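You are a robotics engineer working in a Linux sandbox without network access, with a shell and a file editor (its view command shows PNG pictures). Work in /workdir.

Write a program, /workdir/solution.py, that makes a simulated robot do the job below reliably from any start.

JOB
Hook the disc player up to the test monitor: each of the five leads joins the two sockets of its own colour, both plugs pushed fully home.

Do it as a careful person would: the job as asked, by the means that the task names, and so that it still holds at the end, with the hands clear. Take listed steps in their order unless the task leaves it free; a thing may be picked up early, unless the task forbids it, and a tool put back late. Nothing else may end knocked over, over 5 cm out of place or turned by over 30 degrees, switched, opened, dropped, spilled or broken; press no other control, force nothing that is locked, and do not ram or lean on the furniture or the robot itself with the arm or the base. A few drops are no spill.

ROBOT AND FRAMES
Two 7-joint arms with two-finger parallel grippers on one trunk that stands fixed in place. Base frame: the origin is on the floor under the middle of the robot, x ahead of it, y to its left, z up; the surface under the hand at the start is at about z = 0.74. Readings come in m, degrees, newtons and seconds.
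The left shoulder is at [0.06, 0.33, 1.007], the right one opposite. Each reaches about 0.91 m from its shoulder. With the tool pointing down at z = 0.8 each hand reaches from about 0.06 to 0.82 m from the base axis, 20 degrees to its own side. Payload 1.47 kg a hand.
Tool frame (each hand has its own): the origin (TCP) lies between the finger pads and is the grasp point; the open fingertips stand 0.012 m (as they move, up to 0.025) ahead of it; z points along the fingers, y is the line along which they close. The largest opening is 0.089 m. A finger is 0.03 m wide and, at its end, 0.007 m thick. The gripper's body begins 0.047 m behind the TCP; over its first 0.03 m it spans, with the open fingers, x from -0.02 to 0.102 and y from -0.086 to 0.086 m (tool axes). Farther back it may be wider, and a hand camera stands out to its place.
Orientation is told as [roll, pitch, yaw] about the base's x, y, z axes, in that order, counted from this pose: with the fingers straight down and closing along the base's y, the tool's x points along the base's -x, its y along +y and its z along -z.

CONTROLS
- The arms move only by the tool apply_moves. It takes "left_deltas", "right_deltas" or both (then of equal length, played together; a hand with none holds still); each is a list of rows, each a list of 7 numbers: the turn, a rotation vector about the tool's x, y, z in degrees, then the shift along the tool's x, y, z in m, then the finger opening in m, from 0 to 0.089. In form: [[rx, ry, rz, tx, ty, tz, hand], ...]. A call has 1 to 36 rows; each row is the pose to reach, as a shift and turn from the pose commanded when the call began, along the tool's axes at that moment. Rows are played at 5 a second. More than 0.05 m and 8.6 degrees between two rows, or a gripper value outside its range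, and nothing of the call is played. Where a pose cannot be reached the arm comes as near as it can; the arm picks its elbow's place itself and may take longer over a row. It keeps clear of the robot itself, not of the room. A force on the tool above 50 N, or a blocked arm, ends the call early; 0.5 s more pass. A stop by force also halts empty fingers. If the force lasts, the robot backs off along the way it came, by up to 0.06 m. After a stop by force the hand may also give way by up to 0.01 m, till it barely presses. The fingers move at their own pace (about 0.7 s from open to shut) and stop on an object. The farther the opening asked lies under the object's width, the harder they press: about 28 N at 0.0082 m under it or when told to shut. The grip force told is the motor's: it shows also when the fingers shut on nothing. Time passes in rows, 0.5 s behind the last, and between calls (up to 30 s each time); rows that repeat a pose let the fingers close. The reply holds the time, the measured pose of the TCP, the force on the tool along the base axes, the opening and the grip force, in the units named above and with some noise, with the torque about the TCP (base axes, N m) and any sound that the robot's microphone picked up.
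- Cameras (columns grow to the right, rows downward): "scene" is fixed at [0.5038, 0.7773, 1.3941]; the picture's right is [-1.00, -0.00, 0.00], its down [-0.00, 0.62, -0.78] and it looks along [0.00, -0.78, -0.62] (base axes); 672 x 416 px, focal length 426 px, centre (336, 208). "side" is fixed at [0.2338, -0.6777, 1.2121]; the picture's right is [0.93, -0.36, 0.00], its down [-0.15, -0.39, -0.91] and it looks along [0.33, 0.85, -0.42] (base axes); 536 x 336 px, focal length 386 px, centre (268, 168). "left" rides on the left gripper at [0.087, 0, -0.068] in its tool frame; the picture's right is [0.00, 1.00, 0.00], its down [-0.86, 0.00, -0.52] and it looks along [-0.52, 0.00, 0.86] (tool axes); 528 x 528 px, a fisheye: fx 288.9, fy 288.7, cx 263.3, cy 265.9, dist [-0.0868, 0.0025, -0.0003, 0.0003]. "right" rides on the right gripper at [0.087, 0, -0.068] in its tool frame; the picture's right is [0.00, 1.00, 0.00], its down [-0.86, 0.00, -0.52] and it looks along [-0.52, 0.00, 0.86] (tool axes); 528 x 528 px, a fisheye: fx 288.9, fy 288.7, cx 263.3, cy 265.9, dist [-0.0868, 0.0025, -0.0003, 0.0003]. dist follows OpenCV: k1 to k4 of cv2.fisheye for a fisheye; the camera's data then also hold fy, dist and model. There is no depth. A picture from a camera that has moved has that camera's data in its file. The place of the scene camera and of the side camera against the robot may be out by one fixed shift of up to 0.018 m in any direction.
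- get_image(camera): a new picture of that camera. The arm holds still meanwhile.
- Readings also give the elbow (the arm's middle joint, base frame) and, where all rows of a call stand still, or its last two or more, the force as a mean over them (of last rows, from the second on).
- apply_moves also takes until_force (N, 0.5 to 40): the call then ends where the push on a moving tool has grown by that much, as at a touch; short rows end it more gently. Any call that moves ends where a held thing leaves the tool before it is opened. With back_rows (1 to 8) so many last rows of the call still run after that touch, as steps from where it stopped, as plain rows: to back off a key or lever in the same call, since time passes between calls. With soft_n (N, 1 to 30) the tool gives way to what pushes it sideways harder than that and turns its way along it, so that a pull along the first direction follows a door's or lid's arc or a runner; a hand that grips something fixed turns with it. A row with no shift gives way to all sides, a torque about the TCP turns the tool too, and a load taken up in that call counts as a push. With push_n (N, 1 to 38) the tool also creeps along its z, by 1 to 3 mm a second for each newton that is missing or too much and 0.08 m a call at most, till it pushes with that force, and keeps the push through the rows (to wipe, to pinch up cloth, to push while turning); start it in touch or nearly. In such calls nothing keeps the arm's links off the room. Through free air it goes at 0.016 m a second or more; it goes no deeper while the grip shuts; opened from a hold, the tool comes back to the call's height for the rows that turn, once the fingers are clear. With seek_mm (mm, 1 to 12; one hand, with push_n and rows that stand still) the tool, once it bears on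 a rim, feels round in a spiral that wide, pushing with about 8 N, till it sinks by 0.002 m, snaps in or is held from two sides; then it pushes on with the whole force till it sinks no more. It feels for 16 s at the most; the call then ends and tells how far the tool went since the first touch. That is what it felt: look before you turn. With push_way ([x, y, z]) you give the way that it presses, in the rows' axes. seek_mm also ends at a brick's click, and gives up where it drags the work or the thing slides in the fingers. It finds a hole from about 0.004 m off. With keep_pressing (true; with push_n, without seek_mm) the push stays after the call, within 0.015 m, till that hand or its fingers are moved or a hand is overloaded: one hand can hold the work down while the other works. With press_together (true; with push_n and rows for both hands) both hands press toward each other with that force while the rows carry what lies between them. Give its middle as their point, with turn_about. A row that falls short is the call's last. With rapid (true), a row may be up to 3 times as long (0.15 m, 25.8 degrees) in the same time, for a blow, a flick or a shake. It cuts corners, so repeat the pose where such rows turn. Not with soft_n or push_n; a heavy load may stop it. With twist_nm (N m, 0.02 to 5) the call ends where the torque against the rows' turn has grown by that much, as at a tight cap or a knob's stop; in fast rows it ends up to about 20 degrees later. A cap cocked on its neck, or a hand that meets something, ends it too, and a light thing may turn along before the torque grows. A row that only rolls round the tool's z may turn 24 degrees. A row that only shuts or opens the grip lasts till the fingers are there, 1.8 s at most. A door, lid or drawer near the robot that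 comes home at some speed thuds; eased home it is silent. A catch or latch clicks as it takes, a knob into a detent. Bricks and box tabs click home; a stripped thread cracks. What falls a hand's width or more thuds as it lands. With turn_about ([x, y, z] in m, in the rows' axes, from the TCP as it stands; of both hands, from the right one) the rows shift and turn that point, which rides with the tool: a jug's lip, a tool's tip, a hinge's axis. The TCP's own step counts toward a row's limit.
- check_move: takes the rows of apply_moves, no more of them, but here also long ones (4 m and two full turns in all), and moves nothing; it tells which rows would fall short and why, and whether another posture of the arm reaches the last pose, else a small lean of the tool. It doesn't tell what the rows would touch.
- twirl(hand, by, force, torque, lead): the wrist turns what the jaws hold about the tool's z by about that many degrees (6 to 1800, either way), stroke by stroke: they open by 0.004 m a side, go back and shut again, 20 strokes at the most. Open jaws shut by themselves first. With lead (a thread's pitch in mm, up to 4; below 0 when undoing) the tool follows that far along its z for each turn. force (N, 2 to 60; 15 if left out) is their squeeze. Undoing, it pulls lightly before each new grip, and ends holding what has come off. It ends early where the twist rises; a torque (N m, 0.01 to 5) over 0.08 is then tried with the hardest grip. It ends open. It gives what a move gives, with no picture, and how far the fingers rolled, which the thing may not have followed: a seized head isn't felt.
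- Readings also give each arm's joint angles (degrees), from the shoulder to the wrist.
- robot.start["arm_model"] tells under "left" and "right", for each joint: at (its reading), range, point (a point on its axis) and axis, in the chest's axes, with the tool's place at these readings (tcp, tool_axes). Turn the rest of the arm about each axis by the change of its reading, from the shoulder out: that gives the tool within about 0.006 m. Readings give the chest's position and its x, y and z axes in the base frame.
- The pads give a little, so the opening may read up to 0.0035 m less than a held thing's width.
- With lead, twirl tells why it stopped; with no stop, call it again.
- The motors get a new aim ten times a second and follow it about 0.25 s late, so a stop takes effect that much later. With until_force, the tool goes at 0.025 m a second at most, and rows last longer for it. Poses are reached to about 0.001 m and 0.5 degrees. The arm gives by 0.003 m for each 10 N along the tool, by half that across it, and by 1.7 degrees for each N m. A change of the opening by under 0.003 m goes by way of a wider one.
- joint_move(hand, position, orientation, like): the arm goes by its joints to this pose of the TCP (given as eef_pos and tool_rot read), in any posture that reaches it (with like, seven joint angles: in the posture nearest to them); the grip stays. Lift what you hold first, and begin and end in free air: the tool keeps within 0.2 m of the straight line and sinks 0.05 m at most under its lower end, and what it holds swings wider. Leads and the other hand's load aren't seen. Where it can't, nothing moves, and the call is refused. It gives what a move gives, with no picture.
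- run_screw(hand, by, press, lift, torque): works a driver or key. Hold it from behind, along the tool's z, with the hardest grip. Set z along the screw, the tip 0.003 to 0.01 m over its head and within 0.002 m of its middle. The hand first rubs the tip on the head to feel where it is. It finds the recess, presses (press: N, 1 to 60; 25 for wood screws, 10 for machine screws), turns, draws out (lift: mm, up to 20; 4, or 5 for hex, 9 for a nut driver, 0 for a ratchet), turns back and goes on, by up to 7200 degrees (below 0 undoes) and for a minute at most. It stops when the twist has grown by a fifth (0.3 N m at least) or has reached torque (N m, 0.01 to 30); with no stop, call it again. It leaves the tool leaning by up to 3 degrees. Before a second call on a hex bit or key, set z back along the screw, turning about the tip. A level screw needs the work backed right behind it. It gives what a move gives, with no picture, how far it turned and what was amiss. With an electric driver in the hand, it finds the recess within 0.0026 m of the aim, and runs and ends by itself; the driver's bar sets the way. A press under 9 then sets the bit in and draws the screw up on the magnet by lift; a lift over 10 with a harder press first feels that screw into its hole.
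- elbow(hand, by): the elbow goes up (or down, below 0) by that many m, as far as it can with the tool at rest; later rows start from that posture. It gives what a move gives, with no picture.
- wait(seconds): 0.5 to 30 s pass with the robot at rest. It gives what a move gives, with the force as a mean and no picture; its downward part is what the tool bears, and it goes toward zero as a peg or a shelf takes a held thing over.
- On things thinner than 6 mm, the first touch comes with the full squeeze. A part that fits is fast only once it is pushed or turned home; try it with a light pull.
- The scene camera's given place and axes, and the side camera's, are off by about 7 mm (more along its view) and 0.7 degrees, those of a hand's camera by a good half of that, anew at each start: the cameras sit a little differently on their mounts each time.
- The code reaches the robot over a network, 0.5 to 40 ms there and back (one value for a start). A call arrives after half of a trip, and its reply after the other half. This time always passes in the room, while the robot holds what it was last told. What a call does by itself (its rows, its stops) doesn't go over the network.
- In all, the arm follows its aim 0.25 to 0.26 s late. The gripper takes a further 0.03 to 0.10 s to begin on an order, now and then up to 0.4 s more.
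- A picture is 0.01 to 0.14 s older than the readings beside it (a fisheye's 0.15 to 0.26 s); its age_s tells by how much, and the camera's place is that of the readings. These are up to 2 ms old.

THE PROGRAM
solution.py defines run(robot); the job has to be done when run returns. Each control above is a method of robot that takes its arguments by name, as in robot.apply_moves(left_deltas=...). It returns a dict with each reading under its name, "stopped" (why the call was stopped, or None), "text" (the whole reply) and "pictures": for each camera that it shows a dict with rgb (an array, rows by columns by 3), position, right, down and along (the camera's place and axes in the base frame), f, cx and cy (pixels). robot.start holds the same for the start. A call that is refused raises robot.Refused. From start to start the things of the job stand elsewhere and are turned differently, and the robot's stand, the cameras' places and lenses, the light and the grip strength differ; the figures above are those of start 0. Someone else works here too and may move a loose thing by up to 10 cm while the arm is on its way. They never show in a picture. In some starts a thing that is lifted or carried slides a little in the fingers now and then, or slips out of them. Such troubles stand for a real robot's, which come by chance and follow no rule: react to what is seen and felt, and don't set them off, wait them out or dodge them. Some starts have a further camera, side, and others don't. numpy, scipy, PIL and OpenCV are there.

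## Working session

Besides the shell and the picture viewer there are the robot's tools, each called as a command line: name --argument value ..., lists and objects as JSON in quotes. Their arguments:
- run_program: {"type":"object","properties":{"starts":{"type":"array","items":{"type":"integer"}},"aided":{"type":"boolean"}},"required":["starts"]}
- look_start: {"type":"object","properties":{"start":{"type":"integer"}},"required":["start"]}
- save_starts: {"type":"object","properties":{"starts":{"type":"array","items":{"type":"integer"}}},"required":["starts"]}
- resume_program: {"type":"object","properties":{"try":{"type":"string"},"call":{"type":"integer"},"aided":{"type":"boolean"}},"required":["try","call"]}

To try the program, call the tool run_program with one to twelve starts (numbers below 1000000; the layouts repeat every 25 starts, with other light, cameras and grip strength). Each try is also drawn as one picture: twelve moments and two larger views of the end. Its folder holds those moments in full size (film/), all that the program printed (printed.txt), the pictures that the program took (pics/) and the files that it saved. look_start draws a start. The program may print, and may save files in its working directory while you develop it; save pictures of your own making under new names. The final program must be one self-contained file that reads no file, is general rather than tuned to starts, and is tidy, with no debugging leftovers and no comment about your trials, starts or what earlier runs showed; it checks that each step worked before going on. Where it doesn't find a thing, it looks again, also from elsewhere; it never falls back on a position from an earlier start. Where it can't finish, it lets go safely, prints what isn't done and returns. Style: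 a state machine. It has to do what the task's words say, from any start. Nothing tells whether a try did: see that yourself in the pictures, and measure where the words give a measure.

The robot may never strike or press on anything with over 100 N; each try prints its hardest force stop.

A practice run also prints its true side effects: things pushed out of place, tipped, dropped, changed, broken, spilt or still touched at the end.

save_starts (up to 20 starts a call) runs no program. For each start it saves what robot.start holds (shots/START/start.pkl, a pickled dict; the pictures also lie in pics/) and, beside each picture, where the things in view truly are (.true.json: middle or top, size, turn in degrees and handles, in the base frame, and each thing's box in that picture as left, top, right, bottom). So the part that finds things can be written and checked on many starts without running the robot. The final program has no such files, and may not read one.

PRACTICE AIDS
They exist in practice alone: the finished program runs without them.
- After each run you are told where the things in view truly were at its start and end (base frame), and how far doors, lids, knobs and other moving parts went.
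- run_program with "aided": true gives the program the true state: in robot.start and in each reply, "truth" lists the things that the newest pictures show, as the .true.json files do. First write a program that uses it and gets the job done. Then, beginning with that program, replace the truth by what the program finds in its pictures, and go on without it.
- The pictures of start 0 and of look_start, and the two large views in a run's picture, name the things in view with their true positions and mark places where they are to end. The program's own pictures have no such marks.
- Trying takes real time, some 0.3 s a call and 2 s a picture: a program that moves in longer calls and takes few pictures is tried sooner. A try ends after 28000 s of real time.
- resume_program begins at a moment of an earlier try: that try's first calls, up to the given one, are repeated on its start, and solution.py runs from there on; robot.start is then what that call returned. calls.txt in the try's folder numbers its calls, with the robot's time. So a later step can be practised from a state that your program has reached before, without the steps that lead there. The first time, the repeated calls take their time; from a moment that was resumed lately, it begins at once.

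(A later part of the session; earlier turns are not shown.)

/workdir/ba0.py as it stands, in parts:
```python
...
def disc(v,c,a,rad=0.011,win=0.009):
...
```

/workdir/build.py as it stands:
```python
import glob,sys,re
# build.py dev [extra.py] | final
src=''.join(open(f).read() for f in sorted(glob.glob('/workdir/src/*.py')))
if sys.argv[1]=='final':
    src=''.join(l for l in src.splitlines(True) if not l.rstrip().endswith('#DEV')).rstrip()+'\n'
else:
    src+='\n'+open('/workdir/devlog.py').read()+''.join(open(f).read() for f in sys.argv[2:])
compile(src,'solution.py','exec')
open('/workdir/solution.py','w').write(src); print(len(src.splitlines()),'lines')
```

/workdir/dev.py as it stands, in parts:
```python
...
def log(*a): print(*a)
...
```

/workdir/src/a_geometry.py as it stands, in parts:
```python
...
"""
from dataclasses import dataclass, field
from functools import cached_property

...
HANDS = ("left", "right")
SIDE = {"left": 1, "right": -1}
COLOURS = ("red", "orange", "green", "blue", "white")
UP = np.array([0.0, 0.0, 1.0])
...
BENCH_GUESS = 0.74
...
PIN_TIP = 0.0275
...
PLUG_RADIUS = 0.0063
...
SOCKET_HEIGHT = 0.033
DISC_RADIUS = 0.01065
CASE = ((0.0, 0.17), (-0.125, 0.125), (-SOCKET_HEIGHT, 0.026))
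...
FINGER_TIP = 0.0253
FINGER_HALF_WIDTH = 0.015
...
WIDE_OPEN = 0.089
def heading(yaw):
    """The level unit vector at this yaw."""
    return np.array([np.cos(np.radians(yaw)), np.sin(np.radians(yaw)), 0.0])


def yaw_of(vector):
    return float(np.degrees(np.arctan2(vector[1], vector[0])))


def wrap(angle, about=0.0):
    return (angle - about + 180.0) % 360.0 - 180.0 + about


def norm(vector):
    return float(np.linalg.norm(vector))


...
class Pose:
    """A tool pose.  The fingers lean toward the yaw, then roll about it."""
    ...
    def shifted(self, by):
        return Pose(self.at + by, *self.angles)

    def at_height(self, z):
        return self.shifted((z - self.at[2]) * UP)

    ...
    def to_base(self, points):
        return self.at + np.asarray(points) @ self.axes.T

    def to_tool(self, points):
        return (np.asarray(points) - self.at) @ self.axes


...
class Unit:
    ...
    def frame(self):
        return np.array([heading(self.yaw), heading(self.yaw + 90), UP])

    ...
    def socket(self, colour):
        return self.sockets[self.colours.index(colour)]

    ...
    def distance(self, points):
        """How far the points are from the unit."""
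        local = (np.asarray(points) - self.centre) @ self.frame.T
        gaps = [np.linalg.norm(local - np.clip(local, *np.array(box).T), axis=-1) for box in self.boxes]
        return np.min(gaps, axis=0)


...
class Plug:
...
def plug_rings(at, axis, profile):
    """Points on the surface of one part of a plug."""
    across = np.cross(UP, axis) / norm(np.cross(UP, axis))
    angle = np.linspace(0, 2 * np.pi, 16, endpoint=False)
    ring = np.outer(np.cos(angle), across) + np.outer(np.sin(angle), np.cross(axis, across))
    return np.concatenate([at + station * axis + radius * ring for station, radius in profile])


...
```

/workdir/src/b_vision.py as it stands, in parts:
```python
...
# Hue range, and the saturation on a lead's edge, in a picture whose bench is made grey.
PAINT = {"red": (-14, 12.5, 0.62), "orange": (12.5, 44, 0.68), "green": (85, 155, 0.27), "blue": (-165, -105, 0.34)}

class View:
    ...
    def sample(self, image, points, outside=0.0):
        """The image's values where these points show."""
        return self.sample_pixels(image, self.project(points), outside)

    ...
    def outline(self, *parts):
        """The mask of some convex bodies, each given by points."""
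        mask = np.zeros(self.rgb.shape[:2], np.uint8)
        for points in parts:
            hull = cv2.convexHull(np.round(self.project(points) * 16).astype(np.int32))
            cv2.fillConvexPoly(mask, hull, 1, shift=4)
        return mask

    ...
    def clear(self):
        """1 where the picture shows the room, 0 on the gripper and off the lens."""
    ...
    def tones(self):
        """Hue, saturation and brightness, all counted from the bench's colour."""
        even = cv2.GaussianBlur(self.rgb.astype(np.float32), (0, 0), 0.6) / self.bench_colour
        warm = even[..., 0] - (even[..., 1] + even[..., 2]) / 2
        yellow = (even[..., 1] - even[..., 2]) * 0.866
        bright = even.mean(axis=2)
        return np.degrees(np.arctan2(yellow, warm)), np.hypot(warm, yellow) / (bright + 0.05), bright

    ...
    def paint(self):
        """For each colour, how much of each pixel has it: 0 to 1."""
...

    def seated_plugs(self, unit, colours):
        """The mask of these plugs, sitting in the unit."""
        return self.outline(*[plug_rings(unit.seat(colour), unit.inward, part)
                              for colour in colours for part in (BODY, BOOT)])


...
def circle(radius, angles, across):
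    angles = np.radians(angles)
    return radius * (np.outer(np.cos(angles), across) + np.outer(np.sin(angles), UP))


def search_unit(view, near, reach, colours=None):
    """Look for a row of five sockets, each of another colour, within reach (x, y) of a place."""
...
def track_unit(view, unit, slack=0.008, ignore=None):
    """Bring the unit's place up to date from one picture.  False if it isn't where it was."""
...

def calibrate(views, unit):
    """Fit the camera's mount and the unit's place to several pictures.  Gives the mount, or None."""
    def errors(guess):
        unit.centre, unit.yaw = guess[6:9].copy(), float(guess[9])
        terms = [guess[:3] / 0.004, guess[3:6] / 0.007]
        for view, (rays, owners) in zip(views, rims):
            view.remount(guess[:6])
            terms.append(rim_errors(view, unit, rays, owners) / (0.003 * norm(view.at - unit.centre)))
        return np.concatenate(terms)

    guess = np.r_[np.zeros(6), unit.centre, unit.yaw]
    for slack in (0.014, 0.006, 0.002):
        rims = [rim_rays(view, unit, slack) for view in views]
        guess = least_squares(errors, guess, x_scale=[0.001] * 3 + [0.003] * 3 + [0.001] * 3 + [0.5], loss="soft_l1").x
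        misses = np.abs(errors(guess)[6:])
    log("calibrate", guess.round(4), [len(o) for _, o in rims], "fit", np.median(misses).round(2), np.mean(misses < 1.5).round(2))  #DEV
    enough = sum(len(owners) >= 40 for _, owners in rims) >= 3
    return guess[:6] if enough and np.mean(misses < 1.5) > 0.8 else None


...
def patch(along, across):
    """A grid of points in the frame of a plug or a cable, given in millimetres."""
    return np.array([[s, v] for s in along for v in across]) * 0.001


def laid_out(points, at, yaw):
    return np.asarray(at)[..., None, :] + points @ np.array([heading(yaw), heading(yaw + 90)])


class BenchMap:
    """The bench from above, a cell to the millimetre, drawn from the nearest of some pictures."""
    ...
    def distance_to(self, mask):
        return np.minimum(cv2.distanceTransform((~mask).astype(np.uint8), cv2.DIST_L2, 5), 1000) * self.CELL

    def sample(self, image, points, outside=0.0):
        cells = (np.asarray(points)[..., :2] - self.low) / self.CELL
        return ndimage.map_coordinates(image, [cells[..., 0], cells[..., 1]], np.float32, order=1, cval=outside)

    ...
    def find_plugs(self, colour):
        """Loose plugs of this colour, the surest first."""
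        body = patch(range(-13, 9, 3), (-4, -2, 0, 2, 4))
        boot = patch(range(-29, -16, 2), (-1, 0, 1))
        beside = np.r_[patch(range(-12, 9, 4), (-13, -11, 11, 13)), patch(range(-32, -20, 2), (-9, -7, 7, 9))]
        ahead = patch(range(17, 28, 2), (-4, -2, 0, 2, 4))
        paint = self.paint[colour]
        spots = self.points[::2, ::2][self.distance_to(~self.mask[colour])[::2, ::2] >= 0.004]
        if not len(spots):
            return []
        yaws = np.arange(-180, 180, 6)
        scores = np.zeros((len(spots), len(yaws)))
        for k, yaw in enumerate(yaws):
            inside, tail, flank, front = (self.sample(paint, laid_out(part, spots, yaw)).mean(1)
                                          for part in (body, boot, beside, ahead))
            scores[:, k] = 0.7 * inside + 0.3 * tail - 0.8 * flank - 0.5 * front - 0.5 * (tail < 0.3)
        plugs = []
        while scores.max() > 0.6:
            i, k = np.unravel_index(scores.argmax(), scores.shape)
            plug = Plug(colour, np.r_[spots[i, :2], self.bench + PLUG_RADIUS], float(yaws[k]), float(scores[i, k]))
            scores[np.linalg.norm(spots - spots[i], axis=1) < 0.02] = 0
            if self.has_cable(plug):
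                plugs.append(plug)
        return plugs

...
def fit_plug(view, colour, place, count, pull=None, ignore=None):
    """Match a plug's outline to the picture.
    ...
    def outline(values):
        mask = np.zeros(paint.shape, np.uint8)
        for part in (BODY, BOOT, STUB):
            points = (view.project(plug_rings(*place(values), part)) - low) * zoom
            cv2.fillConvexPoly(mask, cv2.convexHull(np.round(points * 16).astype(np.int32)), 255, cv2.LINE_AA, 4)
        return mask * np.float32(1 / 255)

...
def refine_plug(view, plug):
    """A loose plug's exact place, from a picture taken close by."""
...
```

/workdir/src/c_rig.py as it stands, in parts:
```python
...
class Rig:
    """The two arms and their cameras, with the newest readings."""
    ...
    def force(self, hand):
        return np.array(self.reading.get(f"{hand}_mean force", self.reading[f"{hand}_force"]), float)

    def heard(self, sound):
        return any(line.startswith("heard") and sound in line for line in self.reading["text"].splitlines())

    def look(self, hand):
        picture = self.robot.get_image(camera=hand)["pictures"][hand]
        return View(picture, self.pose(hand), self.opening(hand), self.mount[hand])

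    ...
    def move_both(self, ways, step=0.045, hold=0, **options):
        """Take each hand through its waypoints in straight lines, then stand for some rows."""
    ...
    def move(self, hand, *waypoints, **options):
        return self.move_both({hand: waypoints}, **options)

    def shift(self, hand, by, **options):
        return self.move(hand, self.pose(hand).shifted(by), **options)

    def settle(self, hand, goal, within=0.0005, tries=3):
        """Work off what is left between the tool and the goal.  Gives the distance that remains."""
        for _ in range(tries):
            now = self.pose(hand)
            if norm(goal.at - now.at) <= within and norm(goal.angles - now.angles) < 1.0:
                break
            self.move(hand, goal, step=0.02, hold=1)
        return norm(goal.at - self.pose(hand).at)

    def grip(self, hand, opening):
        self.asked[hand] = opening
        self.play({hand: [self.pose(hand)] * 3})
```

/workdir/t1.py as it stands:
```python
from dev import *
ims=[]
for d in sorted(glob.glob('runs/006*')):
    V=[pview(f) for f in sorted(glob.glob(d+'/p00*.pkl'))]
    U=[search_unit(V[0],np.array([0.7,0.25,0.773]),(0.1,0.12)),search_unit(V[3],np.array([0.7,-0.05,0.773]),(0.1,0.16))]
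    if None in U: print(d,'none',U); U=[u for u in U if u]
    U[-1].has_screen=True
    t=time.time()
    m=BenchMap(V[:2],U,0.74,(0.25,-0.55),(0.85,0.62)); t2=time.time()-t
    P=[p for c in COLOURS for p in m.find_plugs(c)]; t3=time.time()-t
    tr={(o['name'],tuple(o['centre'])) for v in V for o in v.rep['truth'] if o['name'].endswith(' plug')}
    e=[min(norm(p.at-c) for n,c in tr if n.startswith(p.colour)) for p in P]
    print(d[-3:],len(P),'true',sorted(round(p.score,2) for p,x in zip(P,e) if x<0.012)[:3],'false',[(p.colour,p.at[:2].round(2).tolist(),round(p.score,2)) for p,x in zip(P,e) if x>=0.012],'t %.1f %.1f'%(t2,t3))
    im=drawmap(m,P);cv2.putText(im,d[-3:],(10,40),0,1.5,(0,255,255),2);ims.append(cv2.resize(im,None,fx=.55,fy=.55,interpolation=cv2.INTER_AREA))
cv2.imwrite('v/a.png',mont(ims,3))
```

View /workdir/v/a.png

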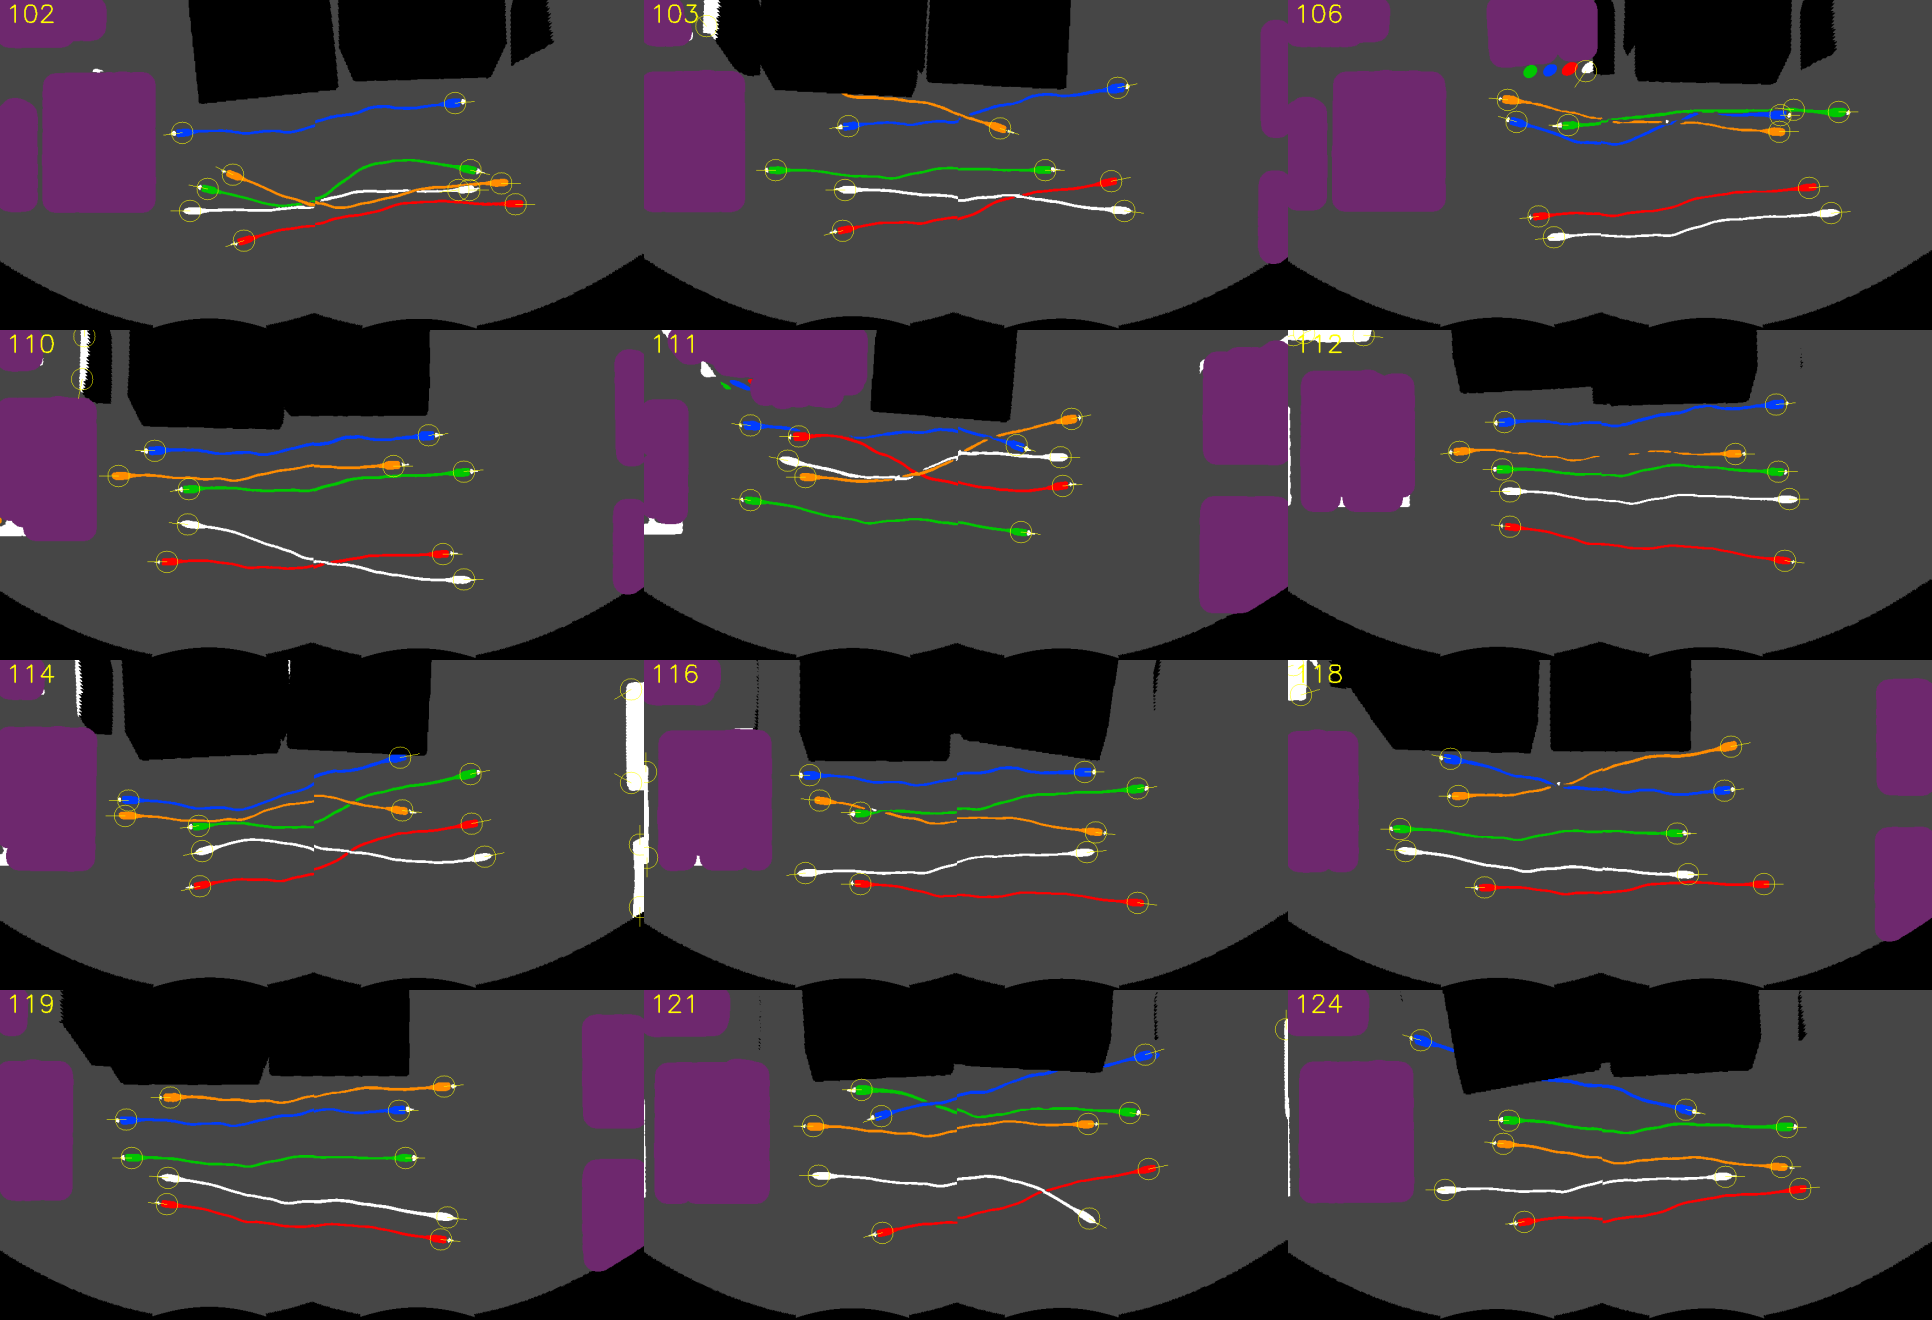

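```bash
cd /workdir; python3 - <<'E'
s=open('src/b_vision.py').read()
s=s.replace('"orange": (12.5, 44, 0.68)','"orange": (12.5, 44, 0.62)')
s=s.replace('''        paint = self.paint[colour]
        spots''','''        paint = self.paint[colour]
        crowd = np.maximum(paint, np.float32(0.5) * ~self.seen)
        spots''')
s=s.replace('''            inside, tail, flank, front = (self.sample(paint, laid_out(part, spots, yaw)).mean(1)
                                          for part in (body, boot, beside, ahead))
''','''            inside, tail, front = (self.sample(paint, laid_out(part, spots, yaw)).mean(1)
                                   for part in (body, boot, ahead))
            flank = self.sample(crowd, laid_out(beside, spots, yaw), 1.0).mean(1)
''')
s=s.replace('''            scores[np.linalg.norm(spots - spots[i], axis=1) < 0.02] = 0
''','''            apart = np.abs((spots - spots[i]) @ np.array([heading(plug.yaw), heading(plug.yaw + 90)]).T)
            scores[(apart[:, 0] < 0.032) & (apart[:, 1] < 0.011)] = 0
''')
s=s.rstrip()+'''


def fit_held_plug(view, colour, middle, axis, ignore):
    """How far the plug has sunk and tipped (m, degrees) from where it was gripped, and how well that fits."""
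    tool = view.tool

    def place(values):
        tipped = Rotation.from_rotvec([0, 2 * values[1], 0], degrees=True).apply(axis)
        return tool.to_base(middle + [0, values[2] * 0.001, values[0] * 0.001]), tool.axes @ tipped

    values, score = fit_plug(view, colour, place, 3, np.array([0, 0.0005, 0.002]), ignore)
    log("held", values.round(2), round(score, 2))  #DEV
    return values[0] * 0.001, 2 * values[1], score


def fit_seated_plug(view, unit, colour):
    """How far the plug stands out beyond its seat, or None if it isn't at its socket."""
    def place(values):
        at = unit.seat(colour) - values[0] * 0.001 * unit.inward + values[1] * 0.001 * unit.frame[1]
        return at, heading(unit.yaw + 2 * values[2])

    ignore = view.disc(unit, colour) | (1 - view.clear)
    values, score = fit_plug(view, colour, place, 3, np.array([0, 0.002, 0.002]), ignore)
    log("seated", colour, values.round(2), round(score, 2))  #DEV
    return values[0] * 0.001 if score > 0.6 and abs(values[1]) < 4 else None


'''
s=s.replace('''    def seated_plugs(self, unit, colours):''','''    def disc(self, unit, colour):
        """The mask of a socket's disc, with a margin."""
        return self.outline(unit.socket(colour) + circle(DISC_RADIUS + 0.002, np.arange(0, 360, 20), unit.frame[1]))

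    def seated_plugs(self, unit, colours):''')
open('src/b_vision.py','w').write(s)
s=open('src/c_rig.py').read()
a=s.index('    def settle('); b=s.index('    def grip(')
s=s[:a]+'''    def aim(self, hand, point, place, **options):
        """Shift the tool so that a point in its frame comes to a place."""
        return self.shift(hand, place - self.pose(hand).to_base(point), **options)

'''+s[b:]
open('src/c_rig.py','w').write(s)
E
cat > src/d_plan.py <<'E'
# ---------------------------------------------------------------- planning

SHOULDER = np.array([0.06, 0.33, 1.007])
TOOL_LENGTH = 0.2467
ARM_REACH = 0.695
YAW_RANGE = (-22, 185)  # of the left hand; the right one's is its mirror image
POSTURES = ((0, 0), (0, 10), (8, 10), (12, 15), (15, 20), (20, 22))  # lean and roll, to reach farther

GRIP_SETBACK = 0.005  # the fingers' middle behind the plug's
DEEP, SHALLOW = 0.0012, 0.0046  # fingertips over the bench: down to it, or clear of a cable on it
PINCH_OPENING = 0.016


@dataclass
class Step:
    """One piece of work: a plug goes into a unit, or a plug or a spot of its cable goes elsewhere."""
    colour: str
    hand: str
    at: np.ndarray
    yaw: float
    unit: Unit = None
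    lean: float = 0.0
    roll: float = 0.0
    by_cable: bool = False
    to: Plug = None


def tool_yaw(hand, yaw):
    return wrap(yaw, 85 * SIDE[hand])


def reachable(hand, pose, spare=0.0):
    flange = pose.at - TOOL_LENGTH * pose.axes[:, 2]
    return (norm(flange - SHOULDER * [1, SIDE[hand], 1]) <= ARM_REACH + spare
            and YAW_RANGE[0] <= SIDE[hand] * pose.yaw <= YAW_RANGE[1])


def posture_for(hand, unit, colour):
    """The least lean and roll with which the hand reaches this socket."""
    seat = unit.seat(colour)
    toward = np.sign(seat[1] - SHOULDER[1] * SIDE[hand])
    for lean, roll in POSTURES:
        pose = Pose(seat, 0.0, lean, roll * toward)
        if reachable(hand, pose.shifted(-0.02 * pose.axes[:, 2])):
            break
    return lean, roll * toward


def grip_pose(hand, at, yaw, bench, lean=0.0, height=DEEP):
    """The pose with the fingertips on both sides of this place, at a height over the bench."""
    pose = Pose(np.zeros(3), tool_yaw(hand, yaw), lean)
    tips = np.r_[at[:2], bench + height + FINGER_HALF_WIDTH * np.sin(np.radians(lean))]
    return pose.shifted(tips - pose.to_base([0, 0, FINGER_TIP]))


def clears_units(pose, opening, units, margin=0.003):
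    """Whether fingers, gripper body and camera keep off the units."""
    half = opening / 2
    fingers = [[x, sign * (half + y), z] for y, z in ((0.007, FINGER_TIP), (0.013, 0.01), (0.016, -0.017),
                                                      (0.024, -0.033), (0.034, -0.041))
               for x in (-FINGER_HALF_WIDTH, 0, FINGER_HALF_WIDTH) for sign in (1, -1)]
    body = [[x, y, z] for x, y in ((-0.03, -0.086), (-0.03, 0), (-0.03, 0.086), (0.03, -0.086), (0.03, 0.086),
                                   (0.06, -0.04), (0.06, 0.04), (0.105, -0.02), (0.105, 0.02))
            for z in (-0.047, -0.1, -0.16)]
    points = pose.to_base(fingers + body)
    return all(unit.distance(points).min() > margin for unit in units)


def finger_zones(inner, opening, along):
    across = np.arange(inner, opening * 500 + 9.1, 1.5)
    return patch(along, np.r_[across, -across])


def room_for_fingers(chart, plug, hand, units, lean):
    """The opening and the fingertips' height with which this plug can be taken, or None."""
    others = chart.others(plug.colour)
    thick = chart.distance_to(chart.distance_to(~others) > 0.0042) < 0.0065

    def cover(image, points):
        return chart.sample(image, laid_out(points, plug.at, plug.yaw)).mean()

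    if cover(others, patch(range(-18, 7, 2), (-3, 0, 3))) > 0.08:
        return None
    for height, obstacles in ((DEEP, others), (SHALLOW, thick)):
        for opening in (0.025, 0.021, 0.018):
            pose = grip_pose(hand, plug.at - GRIP_SETBACK * plug.axis, plug.yaw, chart.bench, lean, height)
            if (cover(obstacles, finger_zones(8, opening, range(-21, 12, 2))) < 0.01
                    and reachable(hand, pose, 0.015) and clears_units(pose, opening, units)):
                return opening, height
    return None


def cable_spots(chart, colour, near):
    """Places on a cable, each with the cable's yaw there, the nearest to a place first."""
    mask = chart.mask[colour]
    cells = chart.points[mask & (chart.distance_to(chart.distance_to(~mask) > 0.0042) > 0.016)]
    spots, left = [], np.ones(len(cells), bool)
    for i in np.argsort(np.linalg.norm(cells - near, axis=1)):
        if left[i]:
            apart = np.linalg.norm(cells - cells[i], axis=1)
            left &= apart > 0.008
            piece = cells[apart < 0.014]
            _, spread, axes = np.linalg.svd(piece - piece.mean(0), full_matrices=False)
            if len(piece) > 30 and np.ptp(piece @ axes[0]) > 0.022 and spread[1] < 0.35 * spread[0]:
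                spots.append((piece.mean(0), yaw_of(axes[0] * np.sign(axes[0] @ (near - cells[i])))))
    return spots


def can_pinch(chart, colour, hand, at, yaw, units):
    pose = grip_pose(hand, at, yaw, chart.bench)
    zones = laid_out(finger_zones(0, PINCH_OPENING, range(-17, 18, 2)), at, yaw)
    return (chart.sample(chart.others(colour), zones).mean() < 0.01 and reachable(hand, pose, 0.015)
            and clears_units(pose, PINCH_OPENING, units))


def resting_place(chart, colour, hand, units, near, avoid=None):
    """A free place close by, and a yaw, in which a plug is easy to take with this hand."""
    anchors = [unit.seat(colour) for unit in units if colour in unit.plugged]
    cable = chart.points[chart.mask[colour]]
    root = anchors[0] - [0.1, 0, 0] if anchors else cable.mean(0) if len(cable) else near - [0, SIDE[hand] * 0.2, 0]
    room = np.minimum(chart.distance_to(chart.others(colour) | ~chart.seen), chart.distance_to(chart.bulky) - 0.01)
    best = None
    for at in chart.points[::10, ::10].reshape(-1, 3):
        if norm(at - near) > 0.25 or at[0] < 0.33 or any(not 0.2 < norm(at - seat) < 0.41 for seat in anchors):
            continue
        yaw = SIDE[hand] * np.clip(SIDE[hand] * tool_yaw(hand, yaw_of(at - root)), 25, 140)
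        if min(unit.distance(at) for unit in units) < 0.07 or not reachable(hand, Pose(at, yaw)):
            continue
        free = chart.sample(room, laid_out(patch((-30, -15, 0, 15, 30), (0,)), at, yaw)).min()
        worth = min(free, 0.03) - 0.06 * norm(at - near) - (avoid is not None and norm(at - avoid) < 0.04)
        if best is None or worth > best[0]:
            best = worth, Plug(colour, np.r_[at[:2], chart.bench + PLUG_RADIUS], float(yaw))
    return best and best[1]


class Planner:
    """Chooses the next step from the map of the bench."""

    def __init__(self, chart, units, plugs, setbacks):
        self.chart, self.units, self.plugs, self.setbacks = chart, units, plugs, setbacks

    def next_step(self, colours):
        for colour in sorted(colours, key=self.rank):
            step = self.step_for(colour)
            if step:
                return step
        return None

    def rank(self, colour):
        """A begun lead comes first, then those that plugged leads would cover."""
        begun = any(colour in unit.plugged for unit in self.units.values())
        gaps = [min(norm(plug.at - socket) for unit in self.units.values() for socket in unit.sockets)
                for plug in self.plugs[colour]]
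        cable = self.chart.points[self.chart.mask[colour]]
        return not begun, min(gaps, default=1.0) - (cable[:, 0].mean() if len(cable) else 0.0)

    def ends(self, colour):
        """For each hand whose unit still lacks this lead, its plug, or None if that isn't in sight."""
        hands = [hand for hand in HANDS if colour not in self.units[hand].plugged]
        plugs = sorted(self.plugs[colour], key=lambda plug: -plug.at[1])
        if len(hands) == 2 and len(plugs) == 1:
            middle = self.chart.points[self.chart.mask[colour]].mean(0)
            plugs.insert(int(plugs[0].at[1] > middle[1]), None)
        return dict(zip(hands, plugs + [None, None]))

    def step_for(self, colour):
        ends = self.ends(colour)
        steps = []
        for hand, plug in ends.items():
            step = plug and self.plug_in(plug, hand)
            if step:
                steps.append(step)
            elif plug:
                step = self.relay(plug, hand) or self.pull(colour, hand, plug.at)
                if step:
                    return step
        if steps:
            return min(steps, key=lambda step: max([norm(step.unit.seat(colour) - plug.at) for hand, plug
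                                                    in ends.items() if plug and hand != step.hand], default=0))
        for hand, plug in ends.items():
            if plug is None and self.chart.mask[colour].any():
                cable = self.chart.points[self.chart.mask[colour]]
                return self.pull(colour, hand, cable[np.argmax(SIDE[hand] * cable[:, 1])])
        return None

    def troubled(self, plug):
        """Whether taking this plug where it lies has failed twice."""
        return sum(colour == plug.colour and norm(at - plug.at) < 0.025 for colour, at in self.setbacks) >= 2

    def plug_in(self, plug, hand):
        unit = self.units[hand]
        lean, roll = posture_for(hand, unit, plug.colour)
        if self.troubled(plug) or not room_for_fingers(self.chart, plug, hand, self.units.values(), lean):
            return None
        return Step(plug.colour, hand, plug.at, plug.yaw, unit, lean, roll)

    def relay(self, plug, for_hand):
        """Have either hand lay the plug where it is easier to take."""
        rest = resting_place(self.chart, plug.colour, for_hand, self.units.values(), plug.at, plug.at)
        for hand in sorted(HANDS, key=lambda hand: hand != for_hand):
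            if rest and not self.troubled(plug) and room_for_fingers(self.chart, plug, hand, self.units.values(), 0):
                to = Plug(plug.colour, rest.at, rest.yaw if hand == for_hand else 0.0)
                if reachable(hand, Pose(to.at, tool_yaw(hand, to.yaw))):
                    return Step(plug.colour, hand, plug.at, plug.yaw, to=to)
        return None

    def pull(self, colour, for_hand, end):
        """Draw an end of the lead into the open by its cable."""
        units = self.units.values()
        rest = resting_place(self.chart, colour, for_hand, units, end, end)
        for at, yaw in cable_spots(self.chart, colour, end) if rest else ():
            if (any(colour in unit.plugged and norm(unit.seat(colour) - at) < 0.16 for unit in units)
                    or any(name == colour and norm(place - at) < 0.02 for name, place in self.setbacks)):
                continue
            to = rest.at - norm(at - end) * rest.axis
            for hand in sorted(HANDS, key=lambda hand: hand != for_hand):
                for turn in (0, 180):
                    goal = grip_pose(hand, to, rest.yaw + turn, self.chart.bench)
                    if (can_pinch(self.chart, colour, hand, at, yaw + turn, units) and reachable(hand, goal)
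                            and clears_units(goal, PINCH_OPENING, units)
                            and abs(goal.yaw - tool_yaw(hand, yaw + turn)) < 120):
                        return Step(colour, hand, at, yaw + turn, by_cable=True, to=Plug(colour, to, goal.yaw))
        return None


E
cat > src/e_job.py <<'E'
# ---------------------------------------------------------------- the job

class State(Enum):
    FIND_UNITS = "find_units"
    CALIBRATE = "calibrate"
    PLAN = "plan"
    TAKE_PLUG = "take_plug"
    TAKE_CABLE = "take_cable"
    CARRY = "carry"
    INSERT = "insert"
    RELEASE = "release"
    LAY_DOWN = "lay_down"
    RESEAT = "reseat"
    CHECK = "check"
    DONE = "done"


class Job:
    """Each state is a method that does its piece of work and gives the next state."""
    MOST_STATES = 300
    MOST_STEPS_A_LEAD = 12
    TRAVEL_HEIGHT = 0.10  # of the TCP over the bench
    RELEASE_OPENING = 0.023

    # Where the hands look for the units: their y, left and right.
    SEARCH_POSTS = ((0.26, -0.08), (0.38, 0.04), (0.12, -0.22), (0.48, -0.36))
    # Where a hand looks at its unit from, to calibrate: back, outward, up; yaw, lean, roll.
    CALIBRATION_POSTS = ((0.20, 0.0, 0.20, 0, 0, 0), (0.14, 0.01, 0.08, 10, 15, 20), (0.12, 0.0, 0.07, 0, 25, 0),
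                         (0.10, 0.02, 0.06, 40, 0, 0), (0.09, 0.0, 0.04, 0, 0, 0))
    # Where the hands look at the bench from: back and outward from the units' middle, height; yaw.
    LOOKOUTS = ((0.18, 0.25, 0.26, 0), (0.10, 0.36, 0.22, 25), (0.28, 0.17, 0.20, 0))

    def __init__(self, robot):
        self.robot, self.rig = robot, Rig(robot)
        self.units = {}
        self.rig.dev_units = self.units  #DEV
        self.bench = BENCH_GUESS
        self.chart = self.step = None
        self.held_middle = self.held_axis = None  # in the tool's frame
        self.setbacks = []  # colour and place of grips that failed
        self.phantoms = []  # colour and place of what proved to be no plug
        self.steps_taken = Counter()
        self.rounds = Counter()

    def run(self):
        state = State.FIND_UNITS
        for _ in range(self.MOST_STATES):
            if state is State.DONE:
                break
            self.rounds[state] += 1
            log("STATE", state.name)  #DEV
            try:
                state = getattr(self, state.value)()
            except self.robot.Refused as refusal:
                print(f"A call was refused: {refusal}")
                self.let_go()
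                state = State.PLAN if self.chart else State.FIND_UNITS
        self.let_go()
        self.report()

    # ------------------------------------------------------------ helpers

    @property
    def middle(self):
        return np.mean([unit.centre for unit in self.units.values()], axis=0)

    @property
    def open_leads(self):
        return [colour for colour in COLOURS if any(colour not in unit.plugged for unit in self.units.values())]

    def lookout(self, hand, index=0):
        back, outward, height, yaw = self.LOOKOUTS[index]
        at = np.r_[self.middle[:2] + [-back, SIDE[hand] * outward], self.bench + height]
        return Pose(at, SIDE[hand] * yaw)

    def way(self, hand, goal):
        """Waypoints to a pose: up, out from beside the units, across, and in again."""
        now = self.rig.pose(hand)
        height = self.bench + self.TRAVEL_HEIGHT
        front = min((unit.centre[0] for unit in self.units.values()), default=0.7) - 0.03
        ends = [pose.at_height(max(pose.at[2], height)) for pose in (now, goal)]
        gates = [pose.shifted([min(front - pose.at[0], 0), 0, 0]) for pose in ends]
        points = [now]
        for pose in (ends[0], *gates, ends[1], goal):
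            if norm(pose.at - points[-1].at) > 0.004 or norm(pose.angles - points[-1].angles) > 1 or pose is goal:
                points.append(pose)
        return points[1:]

    def travel(self, goals, hold=2):
        """Take empty hands to these poses, and a hand that would be in the way aside."""
        for hand, other in (HANDS, HANDS[::-1]):
            if other not in goals:
                self.make_room(hand, goals[hand].at[1])
        for _ in range(2):
            if self.rig.move_both({hand: self.way(hand, goal) for hand, goal in goals.items()}, hold=hold):
                break

    def make_room(self, hand, y):
        other = HANDS[hand == "left"]
        pose = self.rig.pose(other)
        lacking = 0.3 - SIDE[hand] * (y - pose.at[1])
        if lacking > 0.02:
            self.rig.move(other, *self.way(other, pose.shifted([0, SIDE[other] * lacking, 0])))

    def rise(self, hand, by=0.06, hold=0):
        """Draw the fingers straight back."""
        self.rig.shift(hand, -by * self.rig.pose(hand).axes[:, 2], step=0.02, hold=hold)

    def let_go(self):
        """Put down what the hands hold and take them up, clear of everything."""
        for hand in HANDS:
            if self.rig.asked[hand] == 0:
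                pose = self.rig.pose(hand)
                self.rig.move(hand, pose.at_height(self.bench + FINGER_TIP), step=0.005, until_force=5)
                self.rig.grip(hand, self.RELEASE_OPENING)
                self.rise(hand)
        if self.units:
            self.travel({hand: self.lookout(hand) for hand in HANDS})

    def report(self):
        if not self.units:
            print("Not done: the player and the monitor were not found.")
        for colour in self.open_leads:
            names = [("player", "monitor")[unit.has_screen] for unit in self.units.values()
                     if colour not in unit.plugged]
            print(f"Not done: the {colour} lead is not home in the {' and the '.join(names)}.")
        if self.units and not self.open_leads:
            print("All five leads are plugged in at both ends.")

    def locate(self, view, unit, ignore=None):
        """Find the unit in this picture, also if it has been moved."""
        if track_unit(view, unit, ignore=ignore):
            return True
        found = search_unit(view, unit.centre, (0.11, 0.11), unit.colours)
        if found:
            found.plugged = unit.plugged
            if track_unit(view, found, ignore=ignore):
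                log("unit moved", unit.centre, found.centre)  #DEV
                unit.centre, unit.yaw = found.centre, found.yaw
                return True
        log("unit not located")  #DEV
        return False

    def chart_around(self, view, at, reach=0.13):
        return BenchMap([view], self.units.values(), self.bench, at - reach, at + reach)

    def holds_plug(self, hand):
        return 0.0112 < self.rig.opening(hand) < 0.0146

    def give_up_grip(self, why):
        """Note the setback, open the fingers where they are and draw them back."""
        log("GIVE UP", why)  #DEV
        step = self.step
        self.setbacks.append((step.colour, step.at))
        if self.rig.asked[step.hand] == 0:
            self.rig.grip(step.hand, 0.02)
        self.rise(step.hand, 0.04)
        return State.PLAN

    def descend(self, hand, pose):
        """Bring the open fingers down to a pose.  Gives by how much something kept them above it."""
        tips = np.array([0, 0, FINGER_TIP])
        place = pose.to_base(tips)
        self.rig.move(hand, pose.shifted(0.036 * UP), step=0.02)
        self.rig.aim(hand, tips, place + 0.017 * UP, step=0.01, until_force=8)
        if self.rig.pose(hand).to_base(tips)[2] - place[2] < 0.021:
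            self.rig.aim(hand, tips, place, step=0.003, until_force=5)
        return self.rig.pose(hand).to_base(tips)[2] - place[2]

    # ------------------------------------------------------------ states

    def find_units(self):
        """Look along the bench until two rows of sockets are found."""
        if self.rounds[State.FIND_UNITS] > 4:
            return State.DONE
        self.units.clear()
        found = []
        for ys in self.SEARCH_POSTS:
            self.travel({hand: Pose(np.array([0.55, y, self.bench + 0.22]), 0, 22) for hand, y in zip(HANDS, ys)})
            for hand, y in zip(HANDS, ys):
                view = self.rig.look(hand)
                for aside in (0.0, 0.13, -0.13):
                    unit = search_unit(view, np.array([0.71, y + aside, self.bench + SOCKET_HEIGHT]), (0.12, 0.08))
                    if unit and all(norm(unit.centre - other.centre) > 0.2 for other in found):
                        found.append(unit)
                    if len(found) == 2:
                        self.units.update(zip(HANDS, sorted(found, key=lambda unit: -unit.centre[1])))
                        return State.CALIBRATE
        return State.FIND_UNITS

    def calibrate(self):
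        """Fit each hand camera's mount on its unit's sockets, and tell the monitor by its dark top."""
        views = {hand: [] for hand in HANDS}
        for back, outward, up, yaw, lean, roll in self.CALIBRATION_POSTS:
            self.rig.move_both({hand: [Pose(unit.centre + [-back, SIDE[hand] * outward, up], SIDE[hand] * yaw, lean,
                                            SIDE[hand] * roll)] for hand, unit in self.units.items()}, hold=2)
            for hand in HANDS:
                views[hand].append(self.rig.look(hand))
        mounts = {hand: fit_mount(views[hand], self.units[hand]) for hand in HANDS}
        if any(mount is None for mount in mounts.values()):
            return State.FIND_UNITS
        self.rig.mount = mounts
        self.bench = self.middle[2] - SOCKET_HEIGHT

        def brightness(hand):
            unit, view = self.units[hand], views[hand][0]
            top = laid_out(patch(range(45, 80, 10), range(-40, 41, 10)), unit.centre + CASE[2][1] * UP, unit.yaw)
            return np.median(view.sample(view.tones[2], top))

        self.units[min(HANDS, key=brightness)].has_screen = True
        log("units", [(u.centre.round(4), round(u.yaw, 1), u.has_screen) for u in self.units.values()])  #DEV
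        return State.PLAN

    def plan(self):
        """Map the bench, from more places if a plug is missing, and choose the next step."""
        colours = [colour for colour in self.open_leads if self.steps_taken[colour] < self.MOST_STEPS_A_LEAD]
        if not colours:
            return State.CHECK
        views = []
        for index in range(len(self.LOOKOUTS)):
            self.rig.asked = dict.fromkeys(HANDS, self.RELEASE_OPENING) if False else self.rig.asked
            self.travel({hand: self.lookout(hand, index) for hand in HANDS})
            for hand in HANDS:
                views.append(self.rig.look(hand))
                if index == 0:
                    self.locate(views[-1], self.units[hand])
            self.chart = BenchMap(views, self.units.values(), self.bench,
                                  self.middle - [0.45, 0.56, 0], self.middle + [0.14, 0.56, 0])
            plugs, missing = {}, 0
            for colour in colours:
                count = sum(colour not in unit.plugged for unit in self.units.values())
                plugs[colour] = [plug for plug in self.chart.find_plugs(colour) if not any(
                    name == colour and norm(at - plug.at) < 0.02 for name, at in self.phantoms)][:count]
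                missing += count - sum(plug.score > 0.75 for plug in plugs[colour])
            log("plugs", [(c[0], p.at[:2].round(3).tolist(), p.yaw, round(p.score, 2)) for c in plugs for p in plugs[c]], "missing", missing)  #DEV
            if not missing:
                break
        self.step = Planner(self.chart, self.units, plugs, self.setbacks).next_step(colours)
        if self.step is None:
            return State.CHECK
        log("STEP", self.step.colour, self.step.hand, self.step.at, self.step.yaw, self.step.lean, self.step.roll, "cable" * self.step.by_cable, self.step.to)  #DEV
        self.steps_taken[self.step.colour] += 1
        return State.TAKE_CABLE if self.step.by_cable else State.TAKE_PLUG

    def take_plug(self):
        """Look at the plug from close by, come down round it and grip it."""
        step, rig, hand = self.step, self.rig, self.step.hand
        if step.unit or step.to:
            self.make_room(hand, step.unit.seat(step.colour)[1] if step.unit else step.to.at[1])
        rig.asked[hand] = 0.025
        for _ in range(3):
            pose = grip_pose(hand, step.at, step.yaw, self.bench, step.lean)
            self.travel({hand: pose.shifted(0.065 * UP)})
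            view = rig.look(hand)
            chart = self.chart_around(view, step.at)
            plugs = chart.find_plugs(step.colour)
            if not plugs:
                self.phantoms.append((step.colour, step.at))
                return State.PLAN
            plug = refine_plug(view, min(plugs, key=lambda plug: norm(plug.at - step.at)))
            log("refined", plug.at, plug.yaw, plug.score, "by", plug.at - step.at)  #DEV
            in_place = norm(plug.at - step.at) < 0.015 and abs(wrap(plug.yaw - step.yaw)) < 15
            step.at, step.yaw = plug.at, plug.yaw
            room = room_for_fingers(chart, plug, hand, self.units.values(), step.lean)
            if in_place or room is None:
                break
        if room is None:
            self.setbacks.append((step.colour, step.at))
            return self.give_up_grip("no room")
        rig.asked[hand], height = room
        pose = grip_pose(hand, plug.at - GRIP_SETBACK * plug.axis, plug.yaw, self.bench, step.lean, height)
        short = self.descend(hand, pose)
        log("room", room, "short", short)  #DEV
        if height + short > SHALLOW + 0.002:
            return self.give_up_grip("blocked")
        if rig.reading["stopped"]:
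            rig.shift(hand, 0.001 * UP)
        rig.grip(hand, 0.0)
        if not self.holds_plug(hand):
            return self.give_up_grip("width")
        pose = rig.pose(hand)
        self.held_middle = pose.to_tool(plug.at) * [1, 0, 1]
        self.held_axis = heading(pose.yaw) @ pose.axes
        fit_held_plug(rig.look(hand), step.colour, self.held_middle, self.held_axis, None)  #DEV
        return State.CARRY if step.unit else State.LAY_DOWN

    def take_cable(self):
        """Pinch the cable at the planned spot."""
        step, rig, hand = self.step, self.rig, self.step.hand
        self.make_room(hand, step.to.at[1])
        rig.asked[hand] = PINCH_OPENING
        self.travel({hand: grip_pose(hand, step.at, step.yaw, self.bench).shifted(0.065 * UP)})
        chart = self.chart_around(rig.look(hand), step.at, 0.06)
        spots = [(at, step.yaw + wrap(2 * (yaw - step.yaw)) / 2) for at, yaw in cable_spots(chart, step.colour, step.at)]
        spots = [(at, yaw) for at, yaw in spots if norm(at - step.at) < 0.025
                 and can_pinch(chart, step.colour, hand, at, yaw, self.units.values())]
        if not spots or self.descend(hand, grip_pose(hand, *spots[0], self.bench, height=0.0)) > 0.0025:
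            return self.give_up_grip("no cable")
        rig.grip(hand, 0.0)
        if not 0.001 < rig.opening(hand) < 0.007:
            return self.give_up_grip("cable width")
        return State.LAY_DOWN

    def lay_down(self):
        """Put the held plug or cable on a free place of the bench."""
        step, rig, hand = self.step, self.rig, self.step.hand
        now = rig.pose(hand)
        to = step.to or resting_place(self.chart, step.colour, hand, self.units.values(), now.at)
        to = to or Plug(step.colour, now.at - [0.1, 0, 0], now.yaw)
        goal = grip_pose(hand, to.at, to.yaw, self.bench, now.lean)
        height = max(now.at[2], self.bench + 0.06)
        if rig.move(hand, now.at_height(height), goal.at_height(height), step=0.02) or rig.opening(hand) > 0.001:
            rig.move(hand, rig.pose(hand).at_height(goal.at[2]), step=0.005, until_force=5)
        rig.grip(hand, 0.02)
        self.rise(hand, 0.04)
        return State.PLAN

    def facing(self, gap, up=0.0):
        """The pose with the held plug's pin this far before its socket."""
        step = self.step
        pose = Pose(np.zeros(3), tool_yaw(step.hand, step.unit.yaw), step.lean, step.roll)
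        return pose.shifted(self.before_socket(gap) + up * UP - pose.to_base(self.pin))

    def before_socket(self, gap):
        return self.step.unit.socket(self.step.colour) - gap * self.step.unit.inward

    @property
    def pin(self):
        return self.held_middle + PIN_TIP * self.held_axis

    def pin_depth(self):
        return (self.rig.pose(self.step.hand).to_base(self.pin) - self.before_socket(0)) @ self.step.unit.inward

    def held_outline(self, view):
        tool = view.tool
        rings = plug_rings(tool.to_base(self.held_middle), tool.axes @ self.held_axis, ((-0.03, 0.009), (0.03, 0.009)))
        return view.outline(rings)

    def carry(self):
        """Bring the plug before its socket, and look where the unit stands now."""
        step, rig, hand = self.step, self.rig, self.step.hand
        now = rig.pose(hand)
        lifted = now.shifted(0.05 * UP - 0.012 * heading(now.yaw))
        way = [now.shifted(0.015 * UP), lifted, self.facing(0.07, 0.05), self.facing(0.022, 0.055)]
        for _ in range(3):
            arrived = rig.move(hand, *way, step=0.025, hold=2)
            if not self.holds_plug(hand):
                return self.give_up_grip("lost")
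            if not arrived:
                return State.LAY_DOWN
            view = rig.look(hand)
            before = step.unit.centre
            if self.locate(view, step.unit, self.held_outline(view)) and norm(step.unit.centre - before) < 0.01:
                log("unit", step.unit.centre, step.unit.yaw, "by", step.unit.centre - before)  #DEV
                return State.INSERT
            way = [self.facing(0.04, 0.075)]
        return State.LAY_DOWN

    def insert(self):
        """Line the pin up with the hole, feel it go in, and push until the plug snaps home."""
        step, rig, hand, inward = self.step, self.rig, self.step.hand, self.step.unit.inward
        rig.move(hand, self.facing(0.018, 0.02), step=0.02)
        if not rig.move(hand, self.facing(0.016), step=0.005, until_force=8):
            return self.back_out("blocked")
        rig.aim(hand, self.pin, self.before_socket(0.008), step=0.004, hold=2)
        view = rig.look(hand)
        sunk, tipped, score = fit_held_plug(view, step.colour, self.held_middle, self.held_axis,
                                            view.disc(step.unit, step.colour))
        if not self.holds_plug(hand) or score < 0.6 or abs(sunk) > 0.0025 or abs(tipped) > 8:
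            return self.back_out("slid")
        for aside, up in ((0, 0), (0, 0.002), (0, -0.002), (0.002, 0), (-0.002, 0)):
            offset = aside * step.unit.frame[1] + up * UP
            if self.pin_depth() > -0.004:
                rig.aim(hand, self.pin, self.before_socket(0.007) + offset, step=0.004)
            rig.aim(hand, self.pin, self.before_socket(0.003) + offset, step=0.002)
            log("aimed", (rig.pose(hand).to_base(self.pin) - self.before_socket(0)) @ step.unit.frame.T * 1000)  #DEV
            rig.aim(hand, self.pin, self.before_socket(-0.011) + offset, step=0.001, until_force=6)
            log("pushed", (rig.pose(hand).to_base(self.pin) - self.before_socket(0)) @ step.unit.frame.T * 1000)  #DEV
            if self.pin_depth() > 0.005:
                self.push_home(hand, inward)
                return State.RELEASE
        return self.back_out("missed")

    def push_home(self, hand, inward):
        """Push on to the snap, and a little more."""
        for _ in range(6):
            if self.rig.heard("snap") or -self.rig.force(hand) @ inward > 25:
                break
            self.rig.shift(hand, 0.004 * inward, step=0.001, until_force=15)
        self.rig.shift(hand, 0.003 * inward, step=0.001, until_force=10)
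        log("home", self.pin_depth(), self.rig.force(hand))  #DEV

    def back_out(self, why):
        """Take the plug away from the panel again."""
        log("BACK OUT", why)  #DEV
        hand = self.step.hand
        self.rig.move(hand, self.rig.pose(hand).shifted(-0.015 * self.step.unit.inward), self.facing(0.05, 0.05),
                      step=0.02)
        return State.LAY_DOWN if self.holds_plug(hand) else self.give_up_grip("lost")

    def release(self):
        """Ease the push, let go, and see whether the plug sits home."""
        step, rig, hand = self.step, self.rig, self.step.hand
        rig.shift(hand, rig.force(hand) * 0.0003)
        rig.grip(hand, self.RELEASE_OPENING)
        self.rise(hand, 0.065, hold=2)
        view = rig.look(hand)
        step.unit.plugged.add(step.colour)
        proud = fit_seated_plug(view, step.unit, step.colour) if self.locate(view, step.unit) else 0.0
        if proud is None:
            step.unit.plugged.discard(step.colour)
        return State.PLAN

    def check(self):
        return State.DONE


def run(robot):
    Job(robot).run()
E
python3 - <<'E'
s=open('/workdir/src/a_geometry.py').read()
s=s.replace('from dataclasses import dataclass, field\n','from collections import Counter\nfrom dataclasses import dataclass, field\nfrom enum import Enum\n')
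open('/workdir/src/a_geometry.py','w').write(s)
s=open('/workdir/src/b_vision.py').read()
s=s.replace('def calibrate(views, unit)','def fit_mount(views, unit)')
open('/workdir/src/b_vision.py','w').write(s)
s=open('/workdir/src/e_job.py').read()
s=s.replace("            self.rig.asked = dict.fromkeys(HANDS, self.RELEASE_OPENING) if False else self.rig.asked\n","")
open('/workdir/src/e_job.py','w').write(s)
E
python3 build.py dev; python3 t1.py | cut -c1-200
```

```text
1321 lines
102 11 true [0.94, 0.99, 0.99] false [('orange', [0.48, 0.06], 0.71)] t 1.3 2.3
103 9 true [0.93, 0.97, 0.98] false [] t 1.5 2.7
runs/006_start106 none [None, Unit(centre=array([ 0.704, -0.142,  0.773]), yaw=np.float64(-1.5), colours=('red', 'blue', 'orange', 'green', 'white'), has_screen=False, plugged=set())]
106 11 true [0.95, 0.97, 0.98] false [('green', [0.62, 0.11], 1.0), ('green', [0.65, -0.3], 0.62), ('blue', [0.63, 0.2], 0.99)] t 1.4 2.5
110 11 true [0.95, 0.96, 0.99] false [('white', [0.84, 0.47], 0.61)] t 1.5 2.9
runs/006_start111 none [None, Unit(centre=array([0.696, 0.082, 0.773]), yaw=np.float64(-4.5), colours=('red', 'blue', 'orange', 'green', 'white'), has_screen=False, plugged=set())]
111 10 true [0.97, 0.98, 0.98] false [('blue', [0.64, -0.06], 0.97)] t 1.5 3.0
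112 10 true [0.98, 0.98, 0.99] false [] t 1.6 3.3
114 10 true [0.89, 0.94, 0.98] false [('white', [0.49, -0.26], 0.98)] t 1.4 4.9
116 10 true [0.93, 0.97, 0.98] false [] t 1.5 2.8
118 10 true [0.97, 0.98, 0.99] false [] t 1.6 3.1
119 10 true [0.94, 0.97, 0.98] false [] t 1.4 2.2
121 10 true [0.89, 0.96, 0.97] false [] t 1.5 2.5
124 10 true [0.94, 0.97, 0.97] false [] t 1.5 2.5
```

```bash
cd /workdir; python3 - <<'E'
s=open('/workdir/src/e_job.py').read()
s=s.replace("        views = []\n        for index in range(len(self.LOOKOUTS)):\n","        views = []\n        self.rig.asked = dict.fromkeys(HANDS, WIDE_OPEN)\n        for index in range(len(self.LOOKOUTS)):\n")
s=s.replace("self.rise(step.hand, 0.04)","self.rise(step.hand)").replace("self.rise(hand, 0.04)","self.rise(hand)").replace("self.rise(hand, 0.065, hold=2)","self.rise(hand, hold=2)").replace("by=0.06, hold=0","by=0.065, hold=0")
open('/workdir/src/e_job.py','w').write(s)
E
python3 build.py dev
```

```text
1322 lines
```

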